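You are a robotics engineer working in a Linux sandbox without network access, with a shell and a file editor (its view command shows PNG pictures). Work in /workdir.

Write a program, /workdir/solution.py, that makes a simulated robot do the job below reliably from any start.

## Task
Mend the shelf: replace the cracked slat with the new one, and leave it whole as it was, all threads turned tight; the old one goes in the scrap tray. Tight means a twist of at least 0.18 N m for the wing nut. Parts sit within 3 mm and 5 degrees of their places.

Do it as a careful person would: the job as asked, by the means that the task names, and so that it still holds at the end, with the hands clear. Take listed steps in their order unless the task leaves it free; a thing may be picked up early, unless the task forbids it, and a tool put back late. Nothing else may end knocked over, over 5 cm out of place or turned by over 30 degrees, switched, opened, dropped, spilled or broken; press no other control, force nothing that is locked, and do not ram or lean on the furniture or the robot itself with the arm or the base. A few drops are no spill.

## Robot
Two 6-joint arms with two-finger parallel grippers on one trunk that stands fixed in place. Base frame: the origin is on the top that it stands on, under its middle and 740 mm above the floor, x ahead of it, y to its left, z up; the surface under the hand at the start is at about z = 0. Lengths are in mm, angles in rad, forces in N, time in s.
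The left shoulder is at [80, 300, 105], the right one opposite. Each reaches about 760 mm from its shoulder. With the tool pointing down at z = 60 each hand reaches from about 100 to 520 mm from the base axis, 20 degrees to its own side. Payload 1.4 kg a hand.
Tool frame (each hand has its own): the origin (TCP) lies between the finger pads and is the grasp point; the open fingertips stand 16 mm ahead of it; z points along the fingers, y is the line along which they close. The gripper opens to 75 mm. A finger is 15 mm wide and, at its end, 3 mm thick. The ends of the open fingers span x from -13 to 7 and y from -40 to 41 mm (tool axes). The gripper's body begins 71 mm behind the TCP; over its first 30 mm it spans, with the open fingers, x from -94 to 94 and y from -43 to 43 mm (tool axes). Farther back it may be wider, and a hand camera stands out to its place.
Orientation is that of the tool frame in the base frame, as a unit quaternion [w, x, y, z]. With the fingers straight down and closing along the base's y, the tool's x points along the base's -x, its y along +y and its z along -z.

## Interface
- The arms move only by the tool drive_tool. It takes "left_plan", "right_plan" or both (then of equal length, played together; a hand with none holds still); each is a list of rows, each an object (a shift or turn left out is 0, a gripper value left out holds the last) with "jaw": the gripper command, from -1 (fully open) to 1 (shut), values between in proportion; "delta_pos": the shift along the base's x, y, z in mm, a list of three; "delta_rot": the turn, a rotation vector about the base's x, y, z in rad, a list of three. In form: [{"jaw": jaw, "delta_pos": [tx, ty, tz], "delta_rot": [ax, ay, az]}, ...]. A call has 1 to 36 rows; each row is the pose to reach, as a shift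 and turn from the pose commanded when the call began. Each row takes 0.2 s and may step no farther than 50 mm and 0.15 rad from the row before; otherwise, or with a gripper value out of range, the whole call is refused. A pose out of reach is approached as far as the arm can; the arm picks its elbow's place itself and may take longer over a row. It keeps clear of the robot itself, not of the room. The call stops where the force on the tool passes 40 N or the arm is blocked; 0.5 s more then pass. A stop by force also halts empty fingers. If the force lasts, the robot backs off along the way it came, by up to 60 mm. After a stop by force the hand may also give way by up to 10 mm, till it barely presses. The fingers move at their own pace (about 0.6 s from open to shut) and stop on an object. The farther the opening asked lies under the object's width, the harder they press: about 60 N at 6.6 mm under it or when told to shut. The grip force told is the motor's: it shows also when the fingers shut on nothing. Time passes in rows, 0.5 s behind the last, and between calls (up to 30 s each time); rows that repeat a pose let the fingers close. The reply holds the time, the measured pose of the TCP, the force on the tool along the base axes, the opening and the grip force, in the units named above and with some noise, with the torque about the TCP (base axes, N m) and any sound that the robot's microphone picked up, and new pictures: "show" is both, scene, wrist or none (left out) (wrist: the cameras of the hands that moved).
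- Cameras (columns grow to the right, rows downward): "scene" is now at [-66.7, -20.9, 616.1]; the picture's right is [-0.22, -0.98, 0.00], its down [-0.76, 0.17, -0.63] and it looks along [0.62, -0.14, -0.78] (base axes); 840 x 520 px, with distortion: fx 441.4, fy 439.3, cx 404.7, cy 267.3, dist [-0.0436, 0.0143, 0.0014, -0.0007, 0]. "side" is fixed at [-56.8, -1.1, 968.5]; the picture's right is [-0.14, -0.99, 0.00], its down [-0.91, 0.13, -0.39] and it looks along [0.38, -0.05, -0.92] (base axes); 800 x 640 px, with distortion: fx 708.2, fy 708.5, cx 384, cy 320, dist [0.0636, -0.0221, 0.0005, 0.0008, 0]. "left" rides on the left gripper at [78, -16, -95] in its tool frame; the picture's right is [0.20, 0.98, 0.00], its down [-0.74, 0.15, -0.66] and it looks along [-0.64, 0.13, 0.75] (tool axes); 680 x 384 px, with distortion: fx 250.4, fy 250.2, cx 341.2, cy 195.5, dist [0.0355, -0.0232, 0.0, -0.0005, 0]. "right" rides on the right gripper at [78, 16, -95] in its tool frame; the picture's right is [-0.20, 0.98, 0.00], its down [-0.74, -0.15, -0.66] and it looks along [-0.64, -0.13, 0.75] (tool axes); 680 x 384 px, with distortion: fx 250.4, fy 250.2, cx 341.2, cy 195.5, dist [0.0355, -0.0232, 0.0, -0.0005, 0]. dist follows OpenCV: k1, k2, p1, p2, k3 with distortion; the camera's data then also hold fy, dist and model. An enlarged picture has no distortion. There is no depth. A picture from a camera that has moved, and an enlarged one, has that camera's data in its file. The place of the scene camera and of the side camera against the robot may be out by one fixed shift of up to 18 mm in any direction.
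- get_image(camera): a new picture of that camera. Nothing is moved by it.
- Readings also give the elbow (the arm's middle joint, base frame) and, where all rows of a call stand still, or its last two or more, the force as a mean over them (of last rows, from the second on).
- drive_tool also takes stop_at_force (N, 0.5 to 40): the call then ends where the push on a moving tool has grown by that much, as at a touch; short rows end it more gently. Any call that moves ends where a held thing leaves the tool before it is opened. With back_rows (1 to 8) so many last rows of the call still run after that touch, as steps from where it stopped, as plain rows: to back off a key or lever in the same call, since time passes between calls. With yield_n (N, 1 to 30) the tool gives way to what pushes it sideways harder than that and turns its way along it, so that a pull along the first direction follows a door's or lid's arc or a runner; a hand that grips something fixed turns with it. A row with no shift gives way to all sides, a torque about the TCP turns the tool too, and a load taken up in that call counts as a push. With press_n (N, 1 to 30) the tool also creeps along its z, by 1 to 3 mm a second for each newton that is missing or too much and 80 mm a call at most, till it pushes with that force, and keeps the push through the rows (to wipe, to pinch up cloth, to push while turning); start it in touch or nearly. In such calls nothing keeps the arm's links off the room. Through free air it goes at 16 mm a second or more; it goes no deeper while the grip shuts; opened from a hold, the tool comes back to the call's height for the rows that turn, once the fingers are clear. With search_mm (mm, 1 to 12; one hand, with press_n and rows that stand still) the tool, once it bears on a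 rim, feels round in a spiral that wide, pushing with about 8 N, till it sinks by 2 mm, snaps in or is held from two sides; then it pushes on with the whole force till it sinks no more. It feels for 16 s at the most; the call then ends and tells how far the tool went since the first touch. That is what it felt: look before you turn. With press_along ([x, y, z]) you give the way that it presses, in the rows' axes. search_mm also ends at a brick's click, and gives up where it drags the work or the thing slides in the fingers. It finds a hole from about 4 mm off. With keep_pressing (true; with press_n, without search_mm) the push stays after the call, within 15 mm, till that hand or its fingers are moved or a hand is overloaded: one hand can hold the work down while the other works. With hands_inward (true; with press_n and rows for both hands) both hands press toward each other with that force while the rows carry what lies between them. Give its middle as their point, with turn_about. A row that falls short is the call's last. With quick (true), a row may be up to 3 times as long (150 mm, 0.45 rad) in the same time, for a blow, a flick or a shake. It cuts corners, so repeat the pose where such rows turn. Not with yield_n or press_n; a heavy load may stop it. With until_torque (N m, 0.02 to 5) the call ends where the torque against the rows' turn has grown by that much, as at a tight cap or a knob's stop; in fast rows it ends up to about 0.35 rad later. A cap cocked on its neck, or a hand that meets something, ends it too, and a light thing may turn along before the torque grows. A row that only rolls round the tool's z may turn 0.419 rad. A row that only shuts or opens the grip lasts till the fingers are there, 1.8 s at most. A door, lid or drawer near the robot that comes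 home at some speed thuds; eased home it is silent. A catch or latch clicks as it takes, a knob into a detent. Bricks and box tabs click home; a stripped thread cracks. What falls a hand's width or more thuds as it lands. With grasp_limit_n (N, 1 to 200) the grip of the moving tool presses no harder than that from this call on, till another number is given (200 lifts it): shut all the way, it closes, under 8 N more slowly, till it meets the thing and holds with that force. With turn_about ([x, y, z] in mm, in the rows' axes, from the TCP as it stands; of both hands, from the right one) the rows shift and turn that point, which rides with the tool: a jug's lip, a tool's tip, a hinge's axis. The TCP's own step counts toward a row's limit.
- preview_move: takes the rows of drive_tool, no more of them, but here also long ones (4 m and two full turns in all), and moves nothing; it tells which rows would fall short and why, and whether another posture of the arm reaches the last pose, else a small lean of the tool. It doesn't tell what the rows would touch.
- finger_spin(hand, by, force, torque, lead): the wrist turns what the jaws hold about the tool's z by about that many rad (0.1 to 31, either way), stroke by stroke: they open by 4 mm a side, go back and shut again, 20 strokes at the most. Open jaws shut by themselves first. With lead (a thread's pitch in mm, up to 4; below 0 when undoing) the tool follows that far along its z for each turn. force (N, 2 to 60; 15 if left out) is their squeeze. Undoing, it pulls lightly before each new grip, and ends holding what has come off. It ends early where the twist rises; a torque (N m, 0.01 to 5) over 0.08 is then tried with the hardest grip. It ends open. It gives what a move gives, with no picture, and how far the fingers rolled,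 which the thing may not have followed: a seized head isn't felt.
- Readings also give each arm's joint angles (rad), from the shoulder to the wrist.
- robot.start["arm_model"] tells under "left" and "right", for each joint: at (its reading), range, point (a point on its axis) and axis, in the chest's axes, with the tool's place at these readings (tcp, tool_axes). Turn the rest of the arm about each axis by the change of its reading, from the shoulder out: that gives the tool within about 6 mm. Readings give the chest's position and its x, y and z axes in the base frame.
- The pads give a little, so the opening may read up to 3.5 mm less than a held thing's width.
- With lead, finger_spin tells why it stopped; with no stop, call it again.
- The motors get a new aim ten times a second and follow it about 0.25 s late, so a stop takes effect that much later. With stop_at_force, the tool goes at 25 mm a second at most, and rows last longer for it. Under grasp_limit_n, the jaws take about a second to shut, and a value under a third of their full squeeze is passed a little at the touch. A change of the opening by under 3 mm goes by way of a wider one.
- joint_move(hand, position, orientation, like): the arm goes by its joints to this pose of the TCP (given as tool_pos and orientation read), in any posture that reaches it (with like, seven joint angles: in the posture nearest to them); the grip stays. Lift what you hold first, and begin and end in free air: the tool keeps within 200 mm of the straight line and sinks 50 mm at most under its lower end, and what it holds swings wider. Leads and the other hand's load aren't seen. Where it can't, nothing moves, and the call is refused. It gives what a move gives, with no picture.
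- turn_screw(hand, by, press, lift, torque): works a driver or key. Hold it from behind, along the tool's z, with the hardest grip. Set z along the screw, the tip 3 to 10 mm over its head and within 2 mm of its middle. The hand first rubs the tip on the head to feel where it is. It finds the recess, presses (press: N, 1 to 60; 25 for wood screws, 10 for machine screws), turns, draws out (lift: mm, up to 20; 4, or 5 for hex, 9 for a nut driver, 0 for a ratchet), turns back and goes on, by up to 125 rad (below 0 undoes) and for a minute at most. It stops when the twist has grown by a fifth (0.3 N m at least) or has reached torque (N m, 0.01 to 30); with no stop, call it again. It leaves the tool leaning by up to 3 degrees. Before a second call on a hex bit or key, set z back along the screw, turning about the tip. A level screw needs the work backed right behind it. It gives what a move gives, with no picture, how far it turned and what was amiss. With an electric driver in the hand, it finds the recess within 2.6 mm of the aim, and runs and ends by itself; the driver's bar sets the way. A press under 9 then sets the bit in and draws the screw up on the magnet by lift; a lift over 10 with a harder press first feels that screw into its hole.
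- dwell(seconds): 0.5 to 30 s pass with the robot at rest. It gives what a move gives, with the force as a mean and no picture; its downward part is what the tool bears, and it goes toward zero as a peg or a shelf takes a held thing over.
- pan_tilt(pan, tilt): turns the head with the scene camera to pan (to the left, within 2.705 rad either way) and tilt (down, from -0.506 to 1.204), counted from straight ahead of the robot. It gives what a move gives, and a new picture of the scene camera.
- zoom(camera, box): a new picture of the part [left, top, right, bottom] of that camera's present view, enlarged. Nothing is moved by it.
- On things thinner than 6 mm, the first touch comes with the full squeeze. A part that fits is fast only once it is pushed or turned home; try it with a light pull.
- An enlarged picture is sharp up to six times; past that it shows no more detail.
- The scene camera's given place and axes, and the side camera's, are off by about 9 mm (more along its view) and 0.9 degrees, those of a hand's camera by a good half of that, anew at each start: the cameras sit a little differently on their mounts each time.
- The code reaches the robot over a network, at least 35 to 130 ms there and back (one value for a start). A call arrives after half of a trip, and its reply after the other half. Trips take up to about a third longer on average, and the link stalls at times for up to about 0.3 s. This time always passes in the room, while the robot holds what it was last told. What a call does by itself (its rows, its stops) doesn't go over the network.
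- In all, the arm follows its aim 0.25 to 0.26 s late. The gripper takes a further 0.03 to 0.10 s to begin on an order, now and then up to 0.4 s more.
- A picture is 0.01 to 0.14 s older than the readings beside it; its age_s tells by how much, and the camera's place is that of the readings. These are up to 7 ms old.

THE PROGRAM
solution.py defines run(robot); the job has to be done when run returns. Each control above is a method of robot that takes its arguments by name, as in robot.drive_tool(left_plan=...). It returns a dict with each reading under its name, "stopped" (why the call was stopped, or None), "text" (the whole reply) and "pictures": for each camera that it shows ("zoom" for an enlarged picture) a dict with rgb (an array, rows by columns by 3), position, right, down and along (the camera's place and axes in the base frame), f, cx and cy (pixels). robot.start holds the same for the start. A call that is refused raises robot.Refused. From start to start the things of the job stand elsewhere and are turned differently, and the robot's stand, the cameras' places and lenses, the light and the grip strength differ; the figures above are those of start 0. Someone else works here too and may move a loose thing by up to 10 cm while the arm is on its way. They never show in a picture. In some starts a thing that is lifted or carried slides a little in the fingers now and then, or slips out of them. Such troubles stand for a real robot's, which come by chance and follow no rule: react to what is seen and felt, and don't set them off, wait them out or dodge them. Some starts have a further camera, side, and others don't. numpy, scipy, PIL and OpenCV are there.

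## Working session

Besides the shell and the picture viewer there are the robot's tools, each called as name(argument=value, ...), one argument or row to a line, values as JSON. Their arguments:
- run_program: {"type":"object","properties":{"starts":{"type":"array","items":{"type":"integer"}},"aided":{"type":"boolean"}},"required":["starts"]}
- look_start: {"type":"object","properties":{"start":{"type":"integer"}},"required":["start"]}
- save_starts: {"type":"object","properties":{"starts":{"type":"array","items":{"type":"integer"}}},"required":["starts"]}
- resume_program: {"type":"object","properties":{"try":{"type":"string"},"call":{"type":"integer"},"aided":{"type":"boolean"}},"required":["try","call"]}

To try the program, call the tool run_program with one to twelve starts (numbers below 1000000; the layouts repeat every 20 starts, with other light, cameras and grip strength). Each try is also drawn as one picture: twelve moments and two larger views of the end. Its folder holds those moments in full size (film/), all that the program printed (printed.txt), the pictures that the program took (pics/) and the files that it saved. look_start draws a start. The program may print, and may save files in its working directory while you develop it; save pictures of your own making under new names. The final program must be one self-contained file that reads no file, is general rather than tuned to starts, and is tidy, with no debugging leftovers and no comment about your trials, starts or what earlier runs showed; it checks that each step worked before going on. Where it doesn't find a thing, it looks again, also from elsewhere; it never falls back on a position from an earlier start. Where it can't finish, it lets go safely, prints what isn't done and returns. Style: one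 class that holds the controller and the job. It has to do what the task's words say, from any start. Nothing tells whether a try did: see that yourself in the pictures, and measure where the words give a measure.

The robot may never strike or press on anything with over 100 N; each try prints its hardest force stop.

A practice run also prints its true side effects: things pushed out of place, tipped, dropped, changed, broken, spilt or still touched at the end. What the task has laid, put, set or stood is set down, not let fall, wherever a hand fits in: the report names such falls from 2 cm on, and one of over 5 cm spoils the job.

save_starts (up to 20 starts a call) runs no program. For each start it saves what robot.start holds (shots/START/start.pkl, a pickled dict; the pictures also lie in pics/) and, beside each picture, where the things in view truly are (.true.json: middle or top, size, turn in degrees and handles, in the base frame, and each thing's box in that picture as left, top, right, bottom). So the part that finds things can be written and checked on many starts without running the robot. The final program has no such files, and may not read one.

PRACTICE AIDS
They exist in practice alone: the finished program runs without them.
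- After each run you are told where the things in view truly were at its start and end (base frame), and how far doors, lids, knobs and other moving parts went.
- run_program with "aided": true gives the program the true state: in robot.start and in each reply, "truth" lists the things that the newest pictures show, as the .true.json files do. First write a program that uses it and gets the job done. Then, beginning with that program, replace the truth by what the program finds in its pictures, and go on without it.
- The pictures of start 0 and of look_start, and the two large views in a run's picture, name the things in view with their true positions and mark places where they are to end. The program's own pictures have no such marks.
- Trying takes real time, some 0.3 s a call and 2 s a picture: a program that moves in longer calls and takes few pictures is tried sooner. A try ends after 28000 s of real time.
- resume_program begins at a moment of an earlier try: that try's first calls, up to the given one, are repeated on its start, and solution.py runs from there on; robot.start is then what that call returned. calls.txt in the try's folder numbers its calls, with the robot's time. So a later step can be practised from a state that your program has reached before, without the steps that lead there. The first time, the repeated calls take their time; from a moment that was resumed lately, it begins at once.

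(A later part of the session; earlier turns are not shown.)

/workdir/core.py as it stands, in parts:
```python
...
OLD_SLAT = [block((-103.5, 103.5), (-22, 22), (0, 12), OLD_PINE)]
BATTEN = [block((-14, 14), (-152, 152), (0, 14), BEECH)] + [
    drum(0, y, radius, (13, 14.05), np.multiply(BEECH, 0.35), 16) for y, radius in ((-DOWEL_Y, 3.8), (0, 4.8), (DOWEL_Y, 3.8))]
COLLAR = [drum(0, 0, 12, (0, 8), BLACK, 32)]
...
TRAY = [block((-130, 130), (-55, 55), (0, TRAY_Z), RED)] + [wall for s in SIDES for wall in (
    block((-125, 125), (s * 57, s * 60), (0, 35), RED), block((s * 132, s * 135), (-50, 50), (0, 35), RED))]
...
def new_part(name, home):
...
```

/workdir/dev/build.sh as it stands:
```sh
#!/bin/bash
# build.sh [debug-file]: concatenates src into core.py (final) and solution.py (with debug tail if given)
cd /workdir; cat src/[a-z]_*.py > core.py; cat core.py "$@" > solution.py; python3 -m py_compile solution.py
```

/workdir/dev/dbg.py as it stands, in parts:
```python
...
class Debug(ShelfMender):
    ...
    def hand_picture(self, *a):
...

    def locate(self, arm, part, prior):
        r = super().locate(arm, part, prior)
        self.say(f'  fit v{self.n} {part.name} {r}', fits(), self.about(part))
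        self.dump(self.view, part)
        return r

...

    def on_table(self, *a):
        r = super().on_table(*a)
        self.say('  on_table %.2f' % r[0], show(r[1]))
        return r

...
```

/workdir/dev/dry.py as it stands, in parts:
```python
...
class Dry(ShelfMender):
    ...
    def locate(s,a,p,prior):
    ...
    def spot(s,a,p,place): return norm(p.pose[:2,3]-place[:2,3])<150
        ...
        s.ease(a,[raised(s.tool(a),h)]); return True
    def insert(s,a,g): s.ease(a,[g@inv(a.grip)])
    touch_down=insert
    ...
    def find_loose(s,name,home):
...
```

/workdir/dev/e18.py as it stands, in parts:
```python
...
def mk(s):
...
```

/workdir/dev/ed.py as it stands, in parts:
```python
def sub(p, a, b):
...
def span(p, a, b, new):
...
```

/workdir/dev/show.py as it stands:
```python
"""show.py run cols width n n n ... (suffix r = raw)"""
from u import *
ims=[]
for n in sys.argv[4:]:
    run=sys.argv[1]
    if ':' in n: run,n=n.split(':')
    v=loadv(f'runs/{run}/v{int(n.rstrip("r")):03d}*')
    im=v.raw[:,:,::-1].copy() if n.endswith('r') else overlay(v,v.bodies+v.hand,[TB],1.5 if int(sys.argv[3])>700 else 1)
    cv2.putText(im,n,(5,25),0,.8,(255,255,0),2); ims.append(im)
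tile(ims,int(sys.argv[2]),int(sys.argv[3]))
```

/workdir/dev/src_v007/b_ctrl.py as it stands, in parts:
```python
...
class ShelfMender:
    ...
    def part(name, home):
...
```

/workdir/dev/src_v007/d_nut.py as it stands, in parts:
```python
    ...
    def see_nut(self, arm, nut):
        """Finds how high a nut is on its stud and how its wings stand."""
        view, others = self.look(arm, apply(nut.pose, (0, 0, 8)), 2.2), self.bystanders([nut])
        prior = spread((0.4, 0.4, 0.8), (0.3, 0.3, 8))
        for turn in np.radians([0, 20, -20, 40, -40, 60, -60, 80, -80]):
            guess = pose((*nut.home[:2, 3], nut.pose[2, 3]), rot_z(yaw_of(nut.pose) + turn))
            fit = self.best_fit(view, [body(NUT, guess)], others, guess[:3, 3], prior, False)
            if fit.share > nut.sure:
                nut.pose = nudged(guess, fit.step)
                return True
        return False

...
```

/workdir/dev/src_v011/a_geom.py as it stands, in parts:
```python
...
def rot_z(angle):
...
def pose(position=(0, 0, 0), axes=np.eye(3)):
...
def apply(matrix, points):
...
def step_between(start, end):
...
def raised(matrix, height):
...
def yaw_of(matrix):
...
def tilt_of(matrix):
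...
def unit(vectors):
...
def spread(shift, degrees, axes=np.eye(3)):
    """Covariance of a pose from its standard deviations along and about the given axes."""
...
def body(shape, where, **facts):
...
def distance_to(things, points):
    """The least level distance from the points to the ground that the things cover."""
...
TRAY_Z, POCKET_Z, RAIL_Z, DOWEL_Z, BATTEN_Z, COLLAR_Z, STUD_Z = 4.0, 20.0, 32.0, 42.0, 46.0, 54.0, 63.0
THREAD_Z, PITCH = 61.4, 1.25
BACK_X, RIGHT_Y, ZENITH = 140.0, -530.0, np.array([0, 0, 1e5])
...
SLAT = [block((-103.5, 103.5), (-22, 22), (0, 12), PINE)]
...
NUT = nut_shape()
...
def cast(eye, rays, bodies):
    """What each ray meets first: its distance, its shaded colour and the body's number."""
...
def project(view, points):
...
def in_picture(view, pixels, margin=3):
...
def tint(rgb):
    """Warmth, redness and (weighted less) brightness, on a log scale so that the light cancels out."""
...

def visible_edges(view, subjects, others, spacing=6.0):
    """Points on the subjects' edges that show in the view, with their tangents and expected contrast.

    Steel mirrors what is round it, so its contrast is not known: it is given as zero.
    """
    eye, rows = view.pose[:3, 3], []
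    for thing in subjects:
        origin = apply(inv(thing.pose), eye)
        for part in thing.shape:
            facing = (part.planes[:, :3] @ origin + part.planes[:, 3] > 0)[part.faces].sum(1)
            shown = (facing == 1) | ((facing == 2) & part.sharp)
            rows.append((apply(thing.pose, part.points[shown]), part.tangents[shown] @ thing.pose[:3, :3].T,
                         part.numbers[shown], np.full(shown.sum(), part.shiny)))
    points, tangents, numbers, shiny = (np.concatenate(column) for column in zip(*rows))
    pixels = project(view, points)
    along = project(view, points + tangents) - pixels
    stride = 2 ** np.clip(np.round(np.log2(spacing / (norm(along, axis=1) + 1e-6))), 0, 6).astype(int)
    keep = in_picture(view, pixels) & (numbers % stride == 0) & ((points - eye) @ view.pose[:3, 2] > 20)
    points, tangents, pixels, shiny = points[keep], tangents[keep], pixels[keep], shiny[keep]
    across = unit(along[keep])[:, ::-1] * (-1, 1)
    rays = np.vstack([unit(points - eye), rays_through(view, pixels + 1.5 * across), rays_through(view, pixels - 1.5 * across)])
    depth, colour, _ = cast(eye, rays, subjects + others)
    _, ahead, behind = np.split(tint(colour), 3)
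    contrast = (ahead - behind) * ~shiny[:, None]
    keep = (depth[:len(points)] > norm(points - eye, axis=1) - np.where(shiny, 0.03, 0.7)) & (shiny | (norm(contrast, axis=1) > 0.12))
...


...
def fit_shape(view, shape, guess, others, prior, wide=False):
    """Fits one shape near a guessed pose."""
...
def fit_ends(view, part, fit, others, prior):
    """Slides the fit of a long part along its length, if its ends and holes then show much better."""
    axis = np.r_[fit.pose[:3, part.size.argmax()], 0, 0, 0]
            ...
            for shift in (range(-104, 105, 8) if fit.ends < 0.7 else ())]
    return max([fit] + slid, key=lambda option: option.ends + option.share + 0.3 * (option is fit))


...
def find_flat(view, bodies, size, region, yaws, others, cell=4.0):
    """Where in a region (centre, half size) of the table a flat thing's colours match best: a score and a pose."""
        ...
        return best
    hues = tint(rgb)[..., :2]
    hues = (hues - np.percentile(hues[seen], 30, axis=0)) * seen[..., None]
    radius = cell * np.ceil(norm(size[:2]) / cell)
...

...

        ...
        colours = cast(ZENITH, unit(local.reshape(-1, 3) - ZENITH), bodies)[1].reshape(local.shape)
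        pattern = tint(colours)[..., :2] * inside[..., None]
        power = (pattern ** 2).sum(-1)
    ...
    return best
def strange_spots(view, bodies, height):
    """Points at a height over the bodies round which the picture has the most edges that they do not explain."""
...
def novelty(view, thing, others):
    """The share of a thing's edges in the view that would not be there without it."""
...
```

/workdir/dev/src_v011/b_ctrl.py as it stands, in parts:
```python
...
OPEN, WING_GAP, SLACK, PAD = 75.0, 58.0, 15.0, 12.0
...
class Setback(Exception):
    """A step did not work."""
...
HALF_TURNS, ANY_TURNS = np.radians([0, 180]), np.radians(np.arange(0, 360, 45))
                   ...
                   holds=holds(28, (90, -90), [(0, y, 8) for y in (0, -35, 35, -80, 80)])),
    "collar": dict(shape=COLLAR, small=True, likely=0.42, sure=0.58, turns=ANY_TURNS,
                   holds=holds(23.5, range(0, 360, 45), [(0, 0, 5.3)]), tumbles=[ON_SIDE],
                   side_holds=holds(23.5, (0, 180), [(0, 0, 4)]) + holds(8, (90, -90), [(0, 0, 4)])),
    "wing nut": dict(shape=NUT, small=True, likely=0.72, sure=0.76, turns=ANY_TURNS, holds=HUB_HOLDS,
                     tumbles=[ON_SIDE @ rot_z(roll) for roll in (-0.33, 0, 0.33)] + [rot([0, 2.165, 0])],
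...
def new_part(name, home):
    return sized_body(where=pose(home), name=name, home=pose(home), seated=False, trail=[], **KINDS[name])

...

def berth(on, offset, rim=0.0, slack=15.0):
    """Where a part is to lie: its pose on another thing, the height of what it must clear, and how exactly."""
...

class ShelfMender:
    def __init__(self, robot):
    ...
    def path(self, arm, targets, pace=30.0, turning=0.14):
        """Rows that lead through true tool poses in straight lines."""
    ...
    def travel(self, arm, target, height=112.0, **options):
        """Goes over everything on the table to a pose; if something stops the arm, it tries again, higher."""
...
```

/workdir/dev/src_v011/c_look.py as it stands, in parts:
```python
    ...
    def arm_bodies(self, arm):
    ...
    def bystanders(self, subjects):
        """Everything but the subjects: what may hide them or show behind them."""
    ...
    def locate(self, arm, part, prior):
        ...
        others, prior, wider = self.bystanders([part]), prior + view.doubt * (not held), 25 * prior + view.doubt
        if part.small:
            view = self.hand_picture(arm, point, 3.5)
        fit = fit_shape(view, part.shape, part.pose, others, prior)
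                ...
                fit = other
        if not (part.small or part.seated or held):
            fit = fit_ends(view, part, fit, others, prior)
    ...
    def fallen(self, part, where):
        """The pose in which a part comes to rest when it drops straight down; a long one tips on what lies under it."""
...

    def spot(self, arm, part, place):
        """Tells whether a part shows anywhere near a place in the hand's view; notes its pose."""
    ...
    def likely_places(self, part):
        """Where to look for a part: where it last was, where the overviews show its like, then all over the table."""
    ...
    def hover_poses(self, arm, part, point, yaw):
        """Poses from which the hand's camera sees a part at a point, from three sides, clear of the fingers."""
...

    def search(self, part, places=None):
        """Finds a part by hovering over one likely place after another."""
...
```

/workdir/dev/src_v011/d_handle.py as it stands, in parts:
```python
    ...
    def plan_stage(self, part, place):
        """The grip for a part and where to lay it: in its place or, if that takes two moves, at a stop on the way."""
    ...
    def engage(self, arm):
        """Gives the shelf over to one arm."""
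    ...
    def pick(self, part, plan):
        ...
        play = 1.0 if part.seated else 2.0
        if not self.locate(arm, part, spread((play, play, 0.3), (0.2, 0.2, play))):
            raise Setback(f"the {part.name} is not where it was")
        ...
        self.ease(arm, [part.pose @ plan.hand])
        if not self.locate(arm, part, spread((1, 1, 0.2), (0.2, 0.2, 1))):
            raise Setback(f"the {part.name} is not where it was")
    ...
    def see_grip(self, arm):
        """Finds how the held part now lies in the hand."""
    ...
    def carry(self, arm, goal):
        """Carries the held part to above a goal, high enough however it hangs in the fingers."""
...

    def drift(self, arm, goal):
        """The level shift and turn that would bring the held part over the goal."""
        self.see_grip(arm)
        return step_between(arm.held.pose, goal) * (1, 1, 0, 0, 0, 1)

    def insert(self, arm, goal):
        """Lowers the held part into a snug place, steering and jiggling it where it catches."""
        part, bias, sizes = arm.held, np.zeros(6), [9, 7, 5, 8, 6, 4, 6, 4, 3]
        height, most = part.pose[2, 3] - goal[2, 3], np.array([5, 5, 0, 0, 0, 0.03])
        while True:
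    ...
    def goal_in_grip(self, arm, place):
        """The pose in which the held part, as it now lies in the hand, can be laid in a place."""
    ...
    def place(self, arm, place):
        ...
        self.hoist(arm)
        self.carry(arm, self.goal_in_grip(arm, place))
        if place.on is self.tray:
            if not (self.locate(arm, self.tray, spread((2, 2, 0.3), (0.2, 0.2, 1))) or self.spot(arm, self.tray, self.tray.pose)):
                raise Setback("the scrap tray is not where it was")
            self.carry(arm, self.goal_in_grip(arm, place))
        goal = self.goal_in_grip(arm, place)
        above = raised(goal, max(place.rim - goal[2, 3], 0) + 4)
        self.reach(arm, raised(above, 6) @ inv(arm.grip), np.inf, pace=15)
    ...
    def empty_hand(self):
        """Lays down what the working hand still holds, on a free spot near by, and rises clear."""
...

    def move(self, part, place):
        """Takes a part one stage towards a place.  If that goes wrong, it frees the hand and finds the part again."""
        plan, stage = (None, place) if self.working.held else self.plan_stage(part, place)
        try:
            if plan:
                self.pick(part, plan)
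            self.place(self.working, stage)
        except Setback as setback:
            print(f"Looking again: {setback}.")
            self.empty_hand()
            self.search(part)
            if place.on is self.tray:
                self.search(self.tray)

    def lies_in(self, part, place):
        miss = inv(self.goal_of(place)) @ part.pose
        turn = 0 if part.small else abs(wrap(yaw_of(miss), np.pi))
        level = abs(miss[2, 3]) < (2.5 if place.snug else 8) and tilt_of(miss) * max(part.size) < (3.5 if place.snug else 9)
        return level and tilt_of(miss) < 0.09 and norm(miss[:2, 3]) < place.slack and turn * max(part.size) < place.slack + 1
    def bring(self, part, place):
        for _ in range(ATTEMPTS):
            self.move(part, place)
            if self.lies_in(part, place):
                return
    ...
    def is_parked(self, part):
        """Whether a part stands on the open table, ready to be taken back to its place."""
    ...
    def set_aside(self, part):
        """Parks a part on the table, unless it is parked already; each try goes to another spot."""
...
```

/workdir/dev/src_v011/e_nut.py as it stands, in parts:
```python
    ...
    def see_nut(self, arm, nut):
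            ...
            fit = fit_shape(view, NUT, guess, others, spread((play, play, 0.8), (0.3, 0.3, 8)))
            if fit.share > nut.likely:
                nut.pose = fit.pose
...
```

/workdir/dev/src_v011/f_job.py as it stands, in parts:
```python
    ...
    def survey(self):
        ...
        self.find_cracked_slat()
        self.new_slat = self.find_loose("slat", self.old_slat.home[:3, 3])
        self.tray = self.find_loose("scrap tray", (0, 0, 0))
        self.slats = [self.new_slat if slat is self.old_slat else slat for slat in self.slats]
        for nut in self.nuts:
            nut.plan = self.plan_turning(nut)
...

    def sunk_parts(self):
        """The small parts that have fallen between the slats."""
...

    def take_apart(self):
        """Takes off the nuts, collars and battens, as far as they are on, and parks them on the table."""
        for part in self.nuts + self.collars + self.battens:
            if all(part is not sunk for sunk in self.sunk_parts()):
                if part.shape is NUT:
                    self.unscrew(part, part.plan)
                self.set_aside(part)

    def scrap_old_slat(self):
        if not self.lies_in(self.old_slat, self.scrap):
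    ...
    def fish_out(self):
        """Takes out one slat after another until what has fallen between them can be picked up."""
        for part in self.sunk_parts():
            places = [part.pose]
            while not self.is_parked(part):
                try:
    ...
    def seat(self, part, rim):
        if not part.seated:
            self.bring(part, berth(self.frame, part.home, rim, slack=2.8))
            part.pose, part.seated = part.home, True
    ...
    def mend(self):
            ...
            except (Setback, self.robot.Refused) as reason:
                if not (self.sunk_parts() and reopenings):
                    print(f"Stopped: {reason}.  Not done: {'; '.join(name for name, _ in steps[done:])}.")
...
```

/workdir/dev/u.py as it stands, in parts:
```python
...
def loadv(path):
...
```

```bash
cd /workdir && cat dev/ed.py && cat > dev/p12.py <<'EOF'
import sys; sys.path.insert(0,'dev')
from ed import *
# colours: redness counts double
sub(A,'''    hues = tint(rgb)[..., :2]
''','''    hues = hue(rgb)
''')
sub(A,"pattern = tint(colours)[..., :2] * inside[..., None]","pattern = hue(colours) * inside[..., None]")
sub(A,'''def visible_edges(''','''def hue(rgb):
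    return tint(rgb)[..., :2] * (1, 1.7)


def visible_edges(''')
sub(A,'''    """Slides the fit of a long part along its length, if its ends and holes then show much better."""''','''    """Slides the fit of a long part far along its length, if its ends and holes then show much better."""''')
sub(A,'''    return max([fit] + slid, key''','''    slid = [option for option in slid if norm(option.pose[:3, 3] - fit.pose[:3, 3]) > 9]
    return max([fit] + slid, key''')
sub(B,"likely=0.42, sure=0.58, turns=ANY_TURNS","likely=0.45, sure=0.72, turns=ANY_TURNS")
sub(B,"likely=0.72, sure=0.76","likely=0.62, sure=0.72")
sub(B,"seated=False, trail=[]","seated=False, trapped=False, trail=[]")
span(B,"def berth(","class ShelfMender",'''def berth(on, offset, rim=0.0, slack=15.0, snug=False):
    """Where a part is to lie: its pose on another thing, the height of what it must clear, and how exactly."""
    return SimpleNamespace(on=on, offset=offset, rim=rim, slack=slack, snug=snug)


''')
sub(E,"if fit.share > nut.likely:","if fit.share > nut.sure:")
sub(C,"def locate(self, arm, part, prior):","def locate(self, arm, part, prior, loose=False):")
sub(C,"if not (part.small or part.seated or held):","if loose and not part.small:")
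sub(C,'''        if part.small:
            return raised(where,''','''        if part.shape is NUT and norm(where[:2, 3] - part.home[:2, 3]) < 10 and tilt_of(where) < 0.6:
            return pose((*part.home[:2, 3], np.clip(where[2, 3], COLLAR_Z, THREAD_Z)), where[:3, :3])
        if part.small:
            return raised(where,''')
span(C,"    def on_table(","    def spot(self",'''    def surroundings(self):
        return self.fixtures + [link for arm in self.arms for link in self.arm_bodies(arm)]

    def on_table(self, view, part, region):
        """A score and a pose for the likeliest place of a flat part on the table."""
        others, yaws = self.bystanders([part, self.table]) + self.surroundings(), yaw_of(part.pose) + np.radians(np.arange(-90, 90, 6))
        return find_flat(view, [body(part.shape, pose())], part.size, region, yaws, others)

    def believable(self, view, part, fit):
        """Whether a fit surely shows a part: whole, lying on something, and not another known thing."""
        twins = [other for other in self.parts if other is not part and other.shape is part.shape]
        return (fit.share > part.sure and fit.count > 20 and fit.pose[2, 3] < self.fallen(part, fit.pose)[2, 3] + 8
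                and in_picture(view, project(view, apply(fit.pose, part.points))).mean() > (0.9 if part.small else 0.6)
                and all(norm(twin.pose[:2, 3] - fit.pose[:2, 3]) > 15 for twin in twins)
                and novelty(view, body(part.shape, fit.pose), self.bystanders([part])) > 0.35)

    def choose_pose(self, view, part, guesses, prior):
        """Tells whether a part shows near one of the guessed poses, the likeliest first; notes its pose."""
        others = self.bystanders([part])
        if len(guesses) > 5:
            guesses[1:] = sorted(guesses[1:], key=lambda guess: -fit_shape(view, part.shape, guess, others, prior).share)[:5]
        fits = [fit_shape(view, part.shape, guess, others, prior, True) for guess in guesses]
        for fit in sorted(fits, key=lambda option: 0.05 * tilt_of(option.pose) - option.share):
            if self.believable(view, part, fit):
                part.pose = (fit if part.small else fit_ends(view, part, fit, others, prior)).pose
                return True
        return False

    def spot_long(self, view, part, place):
        """Tells whether a long part shows in its seat, on the table near a place, or on whatever lies at that place."""
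        if norm(place[:2, 3] - part.home[:2, 3]) < 30:
            fit = fit_shape(view, part.shape, part.home, self.bystanders([part]), spread(0.5, 0.1))
            if fit.share > 0.7 and self.believable(view, part, fit):
                part.pose = fit.pose
                return True
        score, flat = self.on_table(view, part, (place[:2, 3], (240, 240)))
        return ((score > 0.5 and self.choose_pose(view, part, [flat], spread((7, 7, 0.3), (0.2, 0.2, 3)) + view.doubt))
                or self.choose_pose(view, part, [self.fallen(part, guess) for guess in (place, flat)], spread((12, 12, 3), (4, 4, 7))))

    def spot_small(self, arm, view, part, place):
        """Tells whether a small part shows, either way up, at a place or where the view has something unexplained."""
        eye, middle = view.pose[:3, 3], np.array([0, 0, 0.4 * part.size[2]])
        strange = strange_spots(view, self.bystanders([part]), 8)
        strange = strange[cast(eye, unit(strange - eye), self.surroundings())[2] < 0][:5]
        attitudes = [rot_z(yaw_of(place) + yaw) for yaw in np.radians(np.arange(0, 180 if part.shape is NUT else 1, 30))]
        attitudes += [rot_z(yaw) @ tumble for yaw in np.radians(np.arange(0, 360, 30)) for tumble in part.tumbles]
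        for point in [apply(self.fallen(part, place), middle), *sorted(strange, key=lambda p: norm(p - place[:3, 3]))]:
            guesses = [self.fallen(part, pose(point, axes) @ pose(-middle)) for axes in attitudes]
            if self.choose_pose(self.hand_picture(arm, point, 3.5), part, guesses, spread((7, 7, 3), (4, 4, 12))):
                return True
        return False

''')
s=open(C).read(); s=s[:s.index("    def search(self")]+'''    def hover(self, part, place):
        """Tells whether a part shows from any side when a hand hovers over a place; notes its pose."""
        point = np.clip(place[:3, 3], (-260, -420, RAIL_Z), (BACK_X, 420, RAIL_Z))
        arm = min(self.arms, key=lambda a: norm(point - apply(self.base, a.foot)) - 60 * (a is self.working))
        for tool in self.hover_poses(arm, part, point, yaw_of(place)):
            self.engage(arm)
            self.travel(arm, tool, gap=OPEN)
            if self.spot(arm, part, place):
                return True
        return False

    def search(self, part, places=None):
        """Finds a part by hovering over one likely place after another.  What shows far off is looked at again from above."""
        tried, last = [], part.pose
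        for place in places or self.likely_places(part):
            if any(norm(place[:2, 3] - other) < 30 for other in tried):
                continue
            tried.append(place[:2, 3])
            for _ in range(3):
                if not self.hover(part, place):
                    break
                if norm(part.pose[:2, 3] - place[:2, 3]) < 45:
                    part.trail = []
                    return
                place, part.pose = part.pose, last
        if part.small and distance_to([self.frame], [last[:3, 3]]) == 0:
            part.pose = pose(np.clip(last[:3, 3], (-60, -120, 0), (60, 120, 0)))
        raise Setback(f"the {part.name} is not to be found")
'''
open(C,'w').write(s)

sub(D,"spread((play, play, 0.3), (0.2, 0.2, play))):","spread((play, play, 0.3), (0.2, 0.2, play)), not part.seated):")
sub(D,"spread((1, 1, 0.2), (0.2, 0.2, 1))):","spread((1, 1, 0.2), (0.2, 0.2, 1)), not part.seated):")
span(D,"    def drift(","    def insert(",'''    def drift(self, arm, goal):
        """The level shift and turn that would bring the held part over the goal.  A tipped slat belongs towards its low end."""
        self.see_grip(arm)
        step, slope = step_between(arm.held.pose, goal) * (1, 1, 0, 0, 0, 1), arm.held.pose[0, 2]
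        if arm.held.shape is SLAT and abs(slope) > 0.025:
            step[0] = 5 * np.sign(slope)
        return step

''')
sub(D,"np.array([5, 5, 0, 0, 0, 0.03])","np.array([12 if part.shape is SLAT else 5, 5, 0, 0, 0, 0.03])")
span(D,'''        self.carry(arm, self.goal_in_grip(arm, place))
        if place.on is self.tray:''','''        goal = self.goal_in_grip(arm, place)
        above''','''        if place.on is self.tray:
            self.carry(arm, pose(-75 * unit(self.tray.pose[:3, 3])) @ self.goal_in_grip(arm, place))
            if not self.spot(arm, self.tray, self.tray.pose):
                raise Setback("the scrap tray is not where it was")
        self.carry(arm, self.goal_in_grip(arm, place))
''')
sub(D,'''            if place.on is self.tray:
                self.search(self.tray)''','''        if stage.on is self.tray:
            self.search(self.tray)''')
sub(F,"rim, slack=2.8))","rim, slack=9, snug=True))")
sub(F,'''        self.new_slat = self.find_loose("slat", self.old_slat.home[:3, 3])
        self.tray = self.find_loose("scrap tray", (0, 0, 0))
''','''        self.tray = self.find_loose("scrap tray", (0, 0, 0))
        self.new_slat = self.find_loose("slat", self.old_slat.home[:3, 3])
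''')
span(F,"    def sunk_parts(","    def take_apart(","")
sub(F,"if all(part is not sunk for sunk in self.sunk_parts()):","if not part.trapped:")
sub(F,'''        for part in self.sunk_parts():
            places = [part.pose]
            while not self.is_parked(part):''','''        for part in self.nuts + self.collars:
            places = [part.pose]
            while part.trapped:''')
sub(F,'''                    self.set_aside(part)
                except Setback:''','''                    self.set_aside(part)
                    part.trapped = False
                except Setback:''')
sub(F,'''                if not (self.sunk_parts() and reopenings):''','''                for part in self.nuts + self.collars:
                    part.trapped = (np.abs(part.pose[:2, 3]) < (80, 140)).all()
                if not (reopenings and any(part.trapped for part in self.parts)):''')
EOF
python3 dev/p12.py && dev/build.sh dev/dbg.py && cat dev/dry.py | head -150
```

```text
def sub(p, a, b):
    p='/workdir/src/'+p if '/' not in p else p
    s=open(p).read(); assert s.count(a)==1,(p,a,s.count(a)); open(p,'w').write(s.replace(a,b))
def span(p, a, b, new):
    p='/workdir/src/'+p if '/' not in p else p
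    s=open(p).read(); i=s.index(a); j=s.index(b,i) if b else len(s); open(p,'w').write(s[:i]+new+s[j:])
A,B,C,D,E,F='a_geom.py b_ctrl.py c_look.py d_handle.py e_nut.py f_job.py'.split()Traceback (most recent call last):
  File "/workdir/dev/p12.py", line 86, in <module>
    s=open(C).read(); s=s[:s.index("    def search(self")]+'''    def hover(self, part, place):
      ~~~~^^^
FileNotFoundError: [Errno 2] No such file or directory: 'c_look.py'
```

```bash
cd /workdir && cp dev/src_v011/*.py src/ && sed -i "s/open(C)/open('src\/'+C)/; s/open(C,'w')/open('src\/'+C,'w')/" dev/p12.py && python3 dev/p12.py && dev/build.sh dev/dbg.py && cat dev/dry.py; cat dev/e18.py
```

```text
"""kinematic stand-in: whole job, no pictures; reports rows with little room. usage: dry.py trouble seed..."""
from e18 import *
import traceback
class Dry(ShelfMender):
    def reading(s,a): return a.now if hasattr(a,'now') else ShelfMender.reading(s,a)
    def opening(s,a): return a.gap or s.w-1
    def send(s,a,aims,gap=None,**o):
        a.gap=a.gap if gap is None else gap
        names=[f.name for f in traceback.extract_stack()[-6:-1]]
        for p,q in zip([a.aim]+aims,aims):
            d=step_between(p,q); assert norm(d[:3])<=50 and norm(d[3:])<=.15,(d,names)
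        rs=[s.room(a,s.corrected(a,t)) for t in aims]; k=int(np.argmin(rs))
        if rs[k]<-.035: s.out.append(f'room {rs[k]:.2f} {a.name} {"/".join(names)} at {aims[k][:3,3].round()} {np.degrees(s.posture(a,aims[k]).angles).round()} row {k}/{len(aims)}')
        worst=0
        for t in aims[::2]:
            t=s.corrected(a,t)
            P=np.vstack([apply(t,[(x,y,z) for x in (-94,94) for y in (-45,45) for z in (-71,-110)]+[(0,40,16),(0,-40,16)])]+([apply(t@a.grip,a.held.points[::6])] if a.held else []))
            worst=max(worst,np.minimum(P[:,0]-146-0.75*P[:,2],s.lw-abs(P[:,1]-s.ly)).max())
        if worst>0: s.out.append(f'leaflet {worst:.0f} {"/".join(names)}')
        a.now=a.aim=aims[-1]; s.rows+=len(aims)
        if a.held:
            a.held.pose=s.tool(a)@a.grip
            if 'carry' in names and not a.held.small and s.rng.random()<s.trouble/3:
                p=a.held; a.held=None; p.pose=s.fallen(p,aims[s.rng.integers(len(aims))//2]@a.grip); s.out.append(f'  (slip {p.name} {p.pose[:3,3].round()} t{np.degrees(tilt_of(p.pose)):.0f})'); raise Setback('slipped')
        if 'until_torque' in o and s.rng.random()<.3: a.held.pose=levelled(a.held.pose,54); return 'torque'
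    def look(s,*a): return SimpleNamespace(placed=True)
    def calibrate_camera(s,a): return True
    def locate(s,a,p,prior):
        if traceback.extract_stack()[-2].name=='pick' and p.pose[2,3]<2 and a.now[2,3]>45 and s.rng.random()<s.trouble:
            for _ in range(30):
                q=pose(rot_z(s.rng.uniform(0,7))@(s.rng.uniform(50,100),0,0))@p.pose@pose(axes=rot_z(s.rng.uniform(-.5,.5)))
                b,s.bookings=s.bookings,[]; ok=s.spacing(p,q)>3; s.bookings=b
                if ok: p.pose=q; s.out.append(f'  (moved {p.name} {q[:2,3].round()} {np.degrees(yaw_of(q)):.0f})'); return False
        return True
    def spot(s,a,p,place): return norm(p.pose[:2,3]-place[:2,3])<150
    def overviews(s): return []
    def see_nut(s,a,n): n.pose=pose((*n.home[:2,3],min(n.pose[2,3],61.4)),rot_z(yaw_of(n.pose))); return True
    def torque(s,a): return 0
    def draw_tight(s,*a): return True
    def grasp(s,a,p,w): s.w=w; ShelfMender.grasp(s,a,p,w)
    def lifts(s,a,h):
        if traceback.extract_stack()[-2].name=='start_nut': return False
        s.ease(a,[raised(s.tool(a),h)]); return True
    def insert(s,a,g): s.ease(a,[g@inv(a.grip)])
    touch_down=insert
    def find_cracked_slat(s): s.engage(min(s.arms,key=lambda a:norm(apply(s.base,a.foot)))); s.old_slat=s.slats[1]
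    def find_loose(s,name,home):
        p=new_part(name,home); t=[t for t in s.T if t['name']=='slat' and t['centre'][2]<10][0]
        p.pose=pose((5,380,0)) if name!='slat' else pose((t['centre']-s.F)*(1,1,0),rot_z(np.radians(t['yaw']+90)))
        s.parts.append(p); s.search(p); return p
import core
for seed in map(int,sys.argv[2:]):
    _,st,T,F=mk(seed%20); r=R(st); r.Refused=type('Refused',(Exception,),{}); m=Dry(r); m.T,m.F,m.out,m.rows,m.rng,m.trouble=T,F,[],0,np.random.default_rng(seed),float(sys.argv[1]); t0=time.time()
    for n in m.nuts: n.pose=raised(n.pose,5.5)
    if seed>=20:
        for a in m.arms: a.errors[:len(ERROR_SIGMA)]=0.5*ERROR_SIGMA*m.rng.normal(size=len(ERROR_SIGMA))
    L=[t for t in T if t['name']=='leaflet'][0]; m.ly,m.lw=L['centre'][1]-F[1],max(L['size'])/2+15
    core.print=lambda t:m.out.append(t)
    try: m.mend()
    except Exception: m.out.append(traceback.format_exc()[-900:])
    keep=[i for i,o in enumerate(m.out) if not o.startswith(('Looking again','Starting again','  ('))]; ev=[i for i,o in enumerate(m.out) if o.startswith('  (')]
    m.out=[o for i,o in enumerate(m.out) if i in keep or (i in ev[-1:] and 'mended' not in m.out[-1])]
    print(f'== {seed} {time.time()-t0:.0f}s',*[o for o in m.out ][-5:],sep='\n ' if len(m.out)>1 else ' ',flush=True)
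from u import *
class R:
    def __init__(s,st): s.start=st
def mk(s):
    st=pickle.load(open(f'shots/{s}/start.pkl','rb'))
    m=ShelfMender(R(st)); m.find_shelf()
    T=sum([json.load(open(f))['things'] for f in glob.glob(f'shots/{s}/pics/*s[ci]*.true.json')],[])
    F=np.array([t for t in T if t['name']=='shelf frame'][0]['centre'])*(1,1,0)
    return m,st,T,F
if __name__=='__main__':
  for s in range(20):
    m,st,T,F=mk(s); t0=time.time()
    v=view_of(st['pictures']['scene']); v.pose=m.head@v.pose
    out=f'{s} base err {(inv(m.base)[:2,3]-F[:2]).round()} '
    for name in ('slat','scrap tray'):
        p=new_part(name,(0,0,0)); sc,g=m.on_table(v,p,((-30,0),(320,560)))
        t=[t for t in T if t['name']==name and (name!='slat' or t['centre'][2]<10)]
        out+=f'| {name} {sc:.2f} '+(f"{(g[:2,3]-(t[0].get('centre',t[0].get('top'))-F)[:2]).round()} {wrap(np.degrees(yaw_of(g))-t[0]['yaw']-90,180):.0f}" if t else str(g[:2,3]))
    print(out,'%.1fs'%(time.time()-t0),[ (a.rest[:2,3].round(),round(m.room(a,a.rest),2)) for a in m.arms])
```

```bash
cd /workdir && sed -i 's/def locate(s,a,p,prior):/def locate(s,a,p,prior,loose=False):/' dev/dry.py && sed -i 's/def locate(self, arm, part, prior):/def locate(self, arm, part, *a):/; s/super().locate(arm, part, prior)/super().locate(arm, part, *a)/' dev/dbg.py && dev/build.sh dev/dbg.py && (python3 dev/e18.py | cut -c1-110 & timeout 400 python3 dev/dry.py 0.25 20 22 24 26 28 30 33 35 39; wait)
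```

```text
== 20 29s The shelf is mended.
== 22 33s The shelf is mended.
0 base err [-11.   1.] | slat 0.90 [-4.  4.] -3| scrap tray 0.16 [ -51. -620.] 48 2.7s [(array([ -55., -389.])
1 base err [ -6. -14.] | slat 0.50 [ -23. -124.] 18| scrap tray 0.92 [ 1. -8.] 6 2.7s [(array([  -2., -389.]),
2 base err [-2. -0.] | slat 0.63 [-4. -2.] 0| scrap tray 0.08 [-303. -568.] -54 2.6s [(array([-176., -388.]), 
3 base err [-8. -9.] | slat 0.94 [-4.  2.] -1| scrap tray 0.16 [ -31. -760.] -54 2.7s [(array([ -71., -389.]),
4 base err [ 1. -2.] | slat 0.39 [262. 593.] 36| scrap tray 0.50 [-15. -12.] -12 2.5s [(array([ -46., -447.]),
5 base err [-6. 15.] | slat 0.05 [-377.  190.] 76| scrap tray 0.01 [-171. -940.] -18 2.6s [(array([-145., -389
6 base err [2. 4.] | slat 0.80 [33. 28.] 0| scrap tray 0.12 [ -47. -556.] -90 2.7s [(array([  25., -389.]), np
7 base err [16. -0.] | slat 0.92 [-6.  0.] -1| scrap tray 0.18 [  49. -648.] -90 2.6s [(array([ -94., -389.]),
8 base err [ 2. 18.] | slat 0.38 [229. 578.] -8| scrap tray 0.80 [  9. -16.] 6 2.6s [(array([ -40., -390.]), n
9 base err [-18.  -2.] | slat 0.92 [-6.  2.] -3| scrap tray 0.47 [-19.   8.] 0 2.6s [(array([ -58., -389.]), n
10 base err [-6. 11.] | slat 0.41 [-99. 672.] -3| scrap tray 0.93 [ 1. -8.] 6 2.5s [(array([  39., -389.]), np
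11 base err [6. 4.] | slat 0.05 [-225.  -62.] -9| scrap tray 0.01 [-223.  132.] 0 2.1s [(array([ -64., -389.])
12 base err [-1. 10.] | slat 0.75 [3. 5.] 4| scrap tray 0.11 [-283. -664.] 0 2.1s [(array([ -69., -389.]), np.
13 base err [11. -5.] | slat 0.06 [-188.  607.] 16| scrap tray 0.01 [-239.   64.] 78 2.2s [(array([ -91., -389
14 base err [-0.  9.] | slat 0.07 [-264. -146.] -5| scrap tray 0.02 [-191. -888.] 0 2.3s [(array([ -70., -389.
15 base err [ 7. 14.] | slat 0.39 [ 17. 646.] 48| scrap tray 0.79 [-15.  -4.] 6 2.1s [(array([  24., -389.]), 
16 base err [-2. 14.] | slat 0.04 [-304.  726.] 32| scrap tray 0.01 [-247.   64.] 42 2.0s [(array([ -64., -389
17 base err [14.  1.] | slat 0.06 [-242.   72.] -87| scrap tray 0.01 [-259. -692.] -54 2.2s [(array([ -85., -3
18 base err [-9. -4.] | slat 0.02 [-211.  805.] -58| scrap tray 0.01 [-315.  172.] 60 2.1s [(array([ -47., -38
19 base err [9. 7.] | slat 0.04 [-405.  843.] 0| scrap tray 0.01 [-355.  132.] 0 2.3s [(array([-116., -389.]),
== 24 29s The shelf is mended.
== 26 25s The shelf is mended.
== 28 26s The shelf is mended.
== 30 28s The shelf is mended.
== 33 29s The shelf is mended.
== 35 19s
   (moved batten [-209.   63.] 2)
 Stopped: the batten is out of reach.  Not done: putting back the battens and collars; tightening the wing nuts; taking the hands clear.
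== 39 28s The shelf is mended.
```

```bash
cd /workdir && cp -r src dev/src_v012 && dev/build.sh dev/dbg.py && python3 -c "import ast;ast.parse(open('solution.py').read())" && python3 -m pyflakes core.py 2>/dev/null; cat > dev/e32.py <<'EOF'
"""offline: spot functions on saved views"""
from e18 import *
def state(run,n,s):
    m,st,T,F=mk(s); v=loadv(f'runs/{run}/v{n:03d}*'); m.base=v.base
    names=dict(SLAT='slat',OLD_SLAT='slat',BATTEN='batten',COLLAR='collar',NUT='wing nut',TRAY='scrap tray')
    m.parts+=[new_part(names[b.name],(0,-33,20) if b.name=='SLAT' else (0,0,0)) for b in v.bodies[11:]]
    for p,b in zip(m.parts,v.bodies[1:]): p.pose,p.seated,p.shape=b.pose,b.seated,b.shape
    for a,(Tt,g),r in zip(m.arms,v.hands,v.readings): a.T,a.g,a.r=Tt,g,r
    m.tool=lambda a:a.T; m.opening=lambda a:a.g; m.reading=lambda a:a.r
    return m,v
if __name__=='__main__':
  for run,s,full,z,k,pl in (('011_start0',0,199,205,6,(-241.5,-28.5,16)),('011_start9',9,86,92,9,(94.4,0,70))):
    m,v=state(run,full,s); vz=loadv(f'runs/{run}/v{z:03d}*'); m.hand_picture=lambda *a:vz; p=m.parts[k]; t=time.time()
    print(m.spot_small(m.arms[0],v,p,pose(pl)),p.name,p.pose[:3,3],np.degrees(tilt_of(p.pose)),time.time()-t)
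  for run,s,n,k in (('011_start1',1,146,1),('011_start1',1,145,1),('011_start6',6,158,10),('011_start11',11,146,4),('011_start0',0,138,11),('011_start14',14,174,11)):
    m,v=state(run,n,s); p=m.parts[k]; t=time.time(); print(p.pose[:3,3],end=' ')
    print(m.spot_long(v,p,p.pose),p.name,p.pose[:3,3],np.degrees(tilt_of(p.pose)),time.time()-t)
EOF
python3 dev/e32.py
```

```text
True collar [-245.19  -33.61   -0.23] 2.831002104064365 1.60868239402771
True wing nut [94.54  0.52 61.68] 0.747801902999472 4.380176067352295
[  1.81 -30.97  24.74] True slat [  1.2  -32.2   20.57] 2.8932279289263207 1.4113197326660156
[ -1.8  -31.27  81.25] True slat [  1.61 -33.04  19.54] 1.1444698125659218 1.692326307296753
[ -6.56 -33.43  20.68] True slat [ -0.   -33.08  20.01] 0.002604506442166738 0.2546818256378174
[-94.91   0.86  33.13] True batten [-94.95   0.94  33.18] 0.5683022688605406 2.069511651992798
[ 46.28 380.94  -1.05] False scrap tray [ 46.28 380.94  -1.05] 0.7765592344395995 3.0216212272644043
[  6.62 378.19   0.99] True scrap tray [  6.68 378.28   0.9 ] 2.7132082712994294 4.3886024951934814
```

```bash
cd /workdir && cat > dev/p13.py <<'EOF'
import sys; sys.path.insert(0,'dev')
from ed import *
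span(D,"    def move(","    def lies_in(",'''    def move(self, part, place):
        """Takes a part one stage towards a place and tells whether that went well.  If not, it finds the part again."""
        plan, stage = (None, place) if self.working.held else self.plan_stage(part, place)
        try:
            if plan:
                self.pick(part, plan)
            self.place(self.working, stage)
            laid = True
        except Setback as setback:
            print(f"Looking again: {setback}.")
            self.empty_hand()
            self.search(part)
            laid = False
        if stage.on is self.tray:
            self.search(self.tray)
        return laid

''')
sub(D,'''            self.move(part, place)
            if self.lies_in(part, place):''','''            if (self.move(part, place) or not place.snug) and self.lies_in(part, place):''')
EOF
python3 dev/p13.py && rm -r dev/src_v012 && cp -r src dev/src_v012 && dev/build.sh dev/dbg.py && python3 dev/dry.py 0.25 21; grep -n 'v13[6-9]' runs/011_start0/log.txt | cut -c1-150
```

```text
== 21 26s The shelf is mended.
421:413 1079s     look v136 l x1.0 True 0.74/211 [ 0.  -0.5  0.2 -0.1 -0.  -0. ]
423:413 1079s     choose v136 cracked slat False 0.89/35 guess [51.4 459.8 0.0 y0.4 t0.0] [72.7 380.1 25.1 y0.4 t6.8] true [ 74. 377.   4.] y0 t11
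424:413 1079s     choose v136 cracked slat False 0.45/48 0.84/35 guess [55.4 379.8 2.9 y0.2 t0.8] [72.7 380.1 25.1 y0.4 t6.8] true [ 74. 377.   4.] y0
425:415 1085s     look v137 l x1.0 True 0.61/396 [-0.2  0.8 -0.   0.  -0.  -0. ]
427:415 1085s     choose v137 cracked slat False 0.36/21 guess [195.4 611.8 0.0 y0.4 t0.0] [72.7 380.1 25.1 y0.4 t6.8] true [ 74. 377.   4.] y0 t11
428:415 1085s     choose v137 cracked slat True 0.87/60 0.86/55 0.85/52 guess [55.4 379.8 2.9 y0.2 t0.8] [83.0 376.0 4.8 y-0.8 t3.5] true [ 74. 377.  
430:417 1093s     look v138 l x1.0 True 0.73/224 [-0.1 -0.4  0.  -0.   0.1 -0. ]
432:417 1093s     choose v138 scrap tray False 0.25/77 guess [6.3 376.9 0.0 y-0.1 t0.0] [46.3 380.9 -1.1 y-0.1 t0.8] true [  5. 380.   0.] y0 t0
433:417 1093s     choose v138 scrap tray False 0.40/104 0.41/104 guess [46.3 380.9 10.9 y-0.1 t4.7] [46.3 380.9 -1.1 y-0.1 t0.8] true [  5. 380.   0.]
434:419 1101s     look v139 l x1.0 True 0.52/341 [-0.1 -0.2  0.3 -0.  -0.   0.1]
436:419 1101s     choose v139 scrap tray False 0.27/46 guess [10.3 376.9 0.0 y5.9 t0.0] [46.3 380.9 -1.1 y-0.1 t0.8] true [  5. 380.   0.] y0 t0
437:419 1101s     choose v139 scrap tray False 0.39/71 0.36/63 guess [46.3 380.9 10.9 y-0.1 t4.7] [46.3 380.9 -1.1 y-0.1 t0.8] true [  5. 380.   0.] y
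```

```bash
cd /workdir && dev/L 011_start0 417 445 | cut -c1-170; python3 dev/show.py 011_start0 3 600 137 138 140 10 011_start14:174 011_start14:10
```

```text
417 1093s     on_table 0.82 [6.3 376.9 0.0 y-0.1 t0.0]
417 1093s     choose v138 scrap tray False 0.25/77 guess [6.3 376.9 0.0 y-0.1 t0.0] [46.3 380.9 -1.1 y-0.1 t0.8] true [  5. 380.   0.] y0 t0
417 1093s     choose v138 scrap tray False 0.40/104 0.41/104 guess [46.3 380.9 10.9 y-0.1 t4.7] [46.3 380.9 -1.1 y-0.1 t0.8] true [  5. 380.   0.] y0 t0
419 1101s     on_table 0.75 [10.3 376.9 0.0 y5.9 t0.0]
419 1101s     choose v139 scrap tray False 0.27/46 guess [10.3 376.9 0.0 y5.9 t0.0] [46.3 380.9 -1.1 y-0.1 t0.8] true [  5. 380.   0.] y0 t0
419 1101s     choose v139 scrap tray False 0.39/71 0.36/63 guess [46.3 380.9 10.9 y-0.1 t4.7] [46.3 380.9 -1.1 y-0.1 t0.8] true [  5. 380.   0.] y0 t0
421 1110s     look v140 l x1.0 False 0.00/0 0.00/0 [ 0.1  0.2 -0.2  0.  -0.  -0. ]
421 1110s     on_table 0.78 [6.3 384.9 0.0 y-0.1 t0.0]
421 1110s     choose v140 scrap tray True 0.73/112 0.73/112 0.70/115 guess [6.3 384.9 0.0 y-0.1 t0.0] [3.7 379.8 -0.4 y0.3 t0.1] true [  5. 380.   0.] y0 t0
421 1110s   > pick cracked slat
423 1119s     look v141 l x1.0 False 1.00/9 [ 0.  0. -0.  0. -0. -0.]
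423 1119s     fit v141 cracked slat True 0.47/38 0.47/30 0.47/30 [83.0 377.1 4.9 y-0.8 t3.5] true [ 74. 377.   4.] y0 t11
424 1122s    < reach None [ 0.1  0.3  0.4 -0.2 -0.3 -0. ]
425 1126s    < ease None [-1.   0.6  0.2  0.2  0.1  0.1] gap 58.7 F [-2.3  0.3 -0.5] Tz 0.00
426 1126s     look v142 l x1.0 False 0.00/0 0.00/0 [ 0.  0. -0.  0. -0. -0.]
426 1126s     fit v142 cracked slat True 0.45/37 0.45/37 0.43/36 [83.1 376.2 4.9 y-1.3 t3.5] true [ 74. 377.   4.] y0 t11
429 1136s    < reach None [ 2.4  0.7  0.1  0.  -0.3 -0. ]
430 1137s    < grasp None [83.1 376.2 4.9 y-1.3 t3.5] true [ 74. 376.   4.] y-1 t11 gap 42.7 F [-1.4 -0.5  0.7] Tz 0.01
431 1140s     < ease None [-3.3 -0.  -6.5  0.1  1.   0. ][79.5 377.1 12.4 y-1.3 t2.8] true [ 70. 376.  13.] y-1 t10 gap 42.7 F [ 1.2 -0.4 -1.2] Tz -0.02
432 1140s      look v143 l x1.0 False 0.00/0 0.00/0 [ 0.  0. -0.  0. -0. -0.]
432 1140s    < lifts True [79.5 377.1 12.4 y-1.3 t2.8] true [ 70. 376.  13.] y-1 t10 gap 42.7 F [ 1.2 -0.4 -1.2] Tz -0.02
432 1140s   > place left
434 1143s      look v144 l x1.0 False 0.99/21 [ 0.  0. -0.  0. -0. -0.]
434 1143s      fit v144 cracked slat False 0.44/32 0.29/22 0.28/15 [75.4 377.3 78.3 y-1.4 t2.5] true [ 66. 376.  81.] y-1 t8
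434 1143s    < hoist None [75.4 377.3 78.3 y-1.4 t2.5] true [ 66. 376.  81.] y-1 t8 gap 42.7 F [ 0.5 -0.1 -3. ] Tz -0.03
436 1148s      look v145 l x1.0 False 0.74/55 [ 0.  0. -0.  0. -0. -0.]
436 1148s      fit v145 cracked slat False 0.43/33 0.29/28 0.27/19 [3.0 379.9 79.3 y0.2 t0.5] true [ -6. 378.  82.] y1 t9
436 1148s    < carry None [3.0 379.9 79.3 y0.2 t0.5] true [ -6. 378.  82.] y1 t9 gap 42.7 F [ 0.1 -0.5  0.1] Tz -0.02
437 1148s     look v146 l x1.0 False 0.75/54 [ 0.  0. -0.  0. -0. -0.]
437 1148s     fit v146 scrap tray True 0.64/75 0.64/76 0.63/75 [3.7 381.7 0.1 y-0.1 t0.1] true [  5. 380.   0.] y0 t0
439 1154s      look v147 l x1.0 False 0.71/53 [ 0.  0. -0.  0. -0. -0.]
439 1154s      fit v147 cracked slat False 0.43/33 0.29/19 0.27/19 [4.2 380.6 82.3 y0.1 t0.2] true [ -5. 378.  84.] y1 t9
439 1154s    < carry None [4.2 380.6 82.3 y0.1 t0.2] true [ -5. 378.  84.] y1 t9 gap 42.7 F [ 2.5  0.2 -0.7] Tz 0.02
440 1158s    < reach None [-2.1  0.9  0.4  0.1  0.  -0.1]
441 1161s    < ease None [ 1.2  1.1  0.7 -0.  -0.4  0. ][5.0 382.8 43.0 y-0.1 t0.4] true [ -4. 381.  44.] y1 t9 gap 42.7 F [ 0.8 -0.6  0.2] Tz 0.01
442 1163s    < ease None [ 0.4  1.  -0.7 -0.2  0.   0. ][4.0 382.6 34.7 y-0.1 t0.2] true [ -5. 380.  36.] y1 t9 gap 42.7 F [-0.6 -0.2 -0.1] Tz 0.03
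443 1165s    < ease None [ 1.   1.7  1.5  0.2 -0.3  0.2][4.8 383.5 29.9 y0.1 t0.4] true [ -4. 381.  31.] y1 t9 gap 42.7 F [ 0.3  0.4 -0.3] Tz 0.01
444 1168s    < ease None [ 2.3  0.2  1.7 -0.  -0.7  0. ][6.2 381.9 23.1 y-0.1 t0.7] true [ -3. 380.  23.] y1 t10 gap 42.7 F [2.6 0.7 1.3] Tz -0.01
445 1170s    < ease None [ 0.6  1.1  1.8 -0.1 -0.6  0.2][4.4 382.8 16.1 y0.1 t0.6] true [ -4. 380.  17.] y1 t10 gap 42.7 F [1.6 0.1 0.2] Tz 0.01
```

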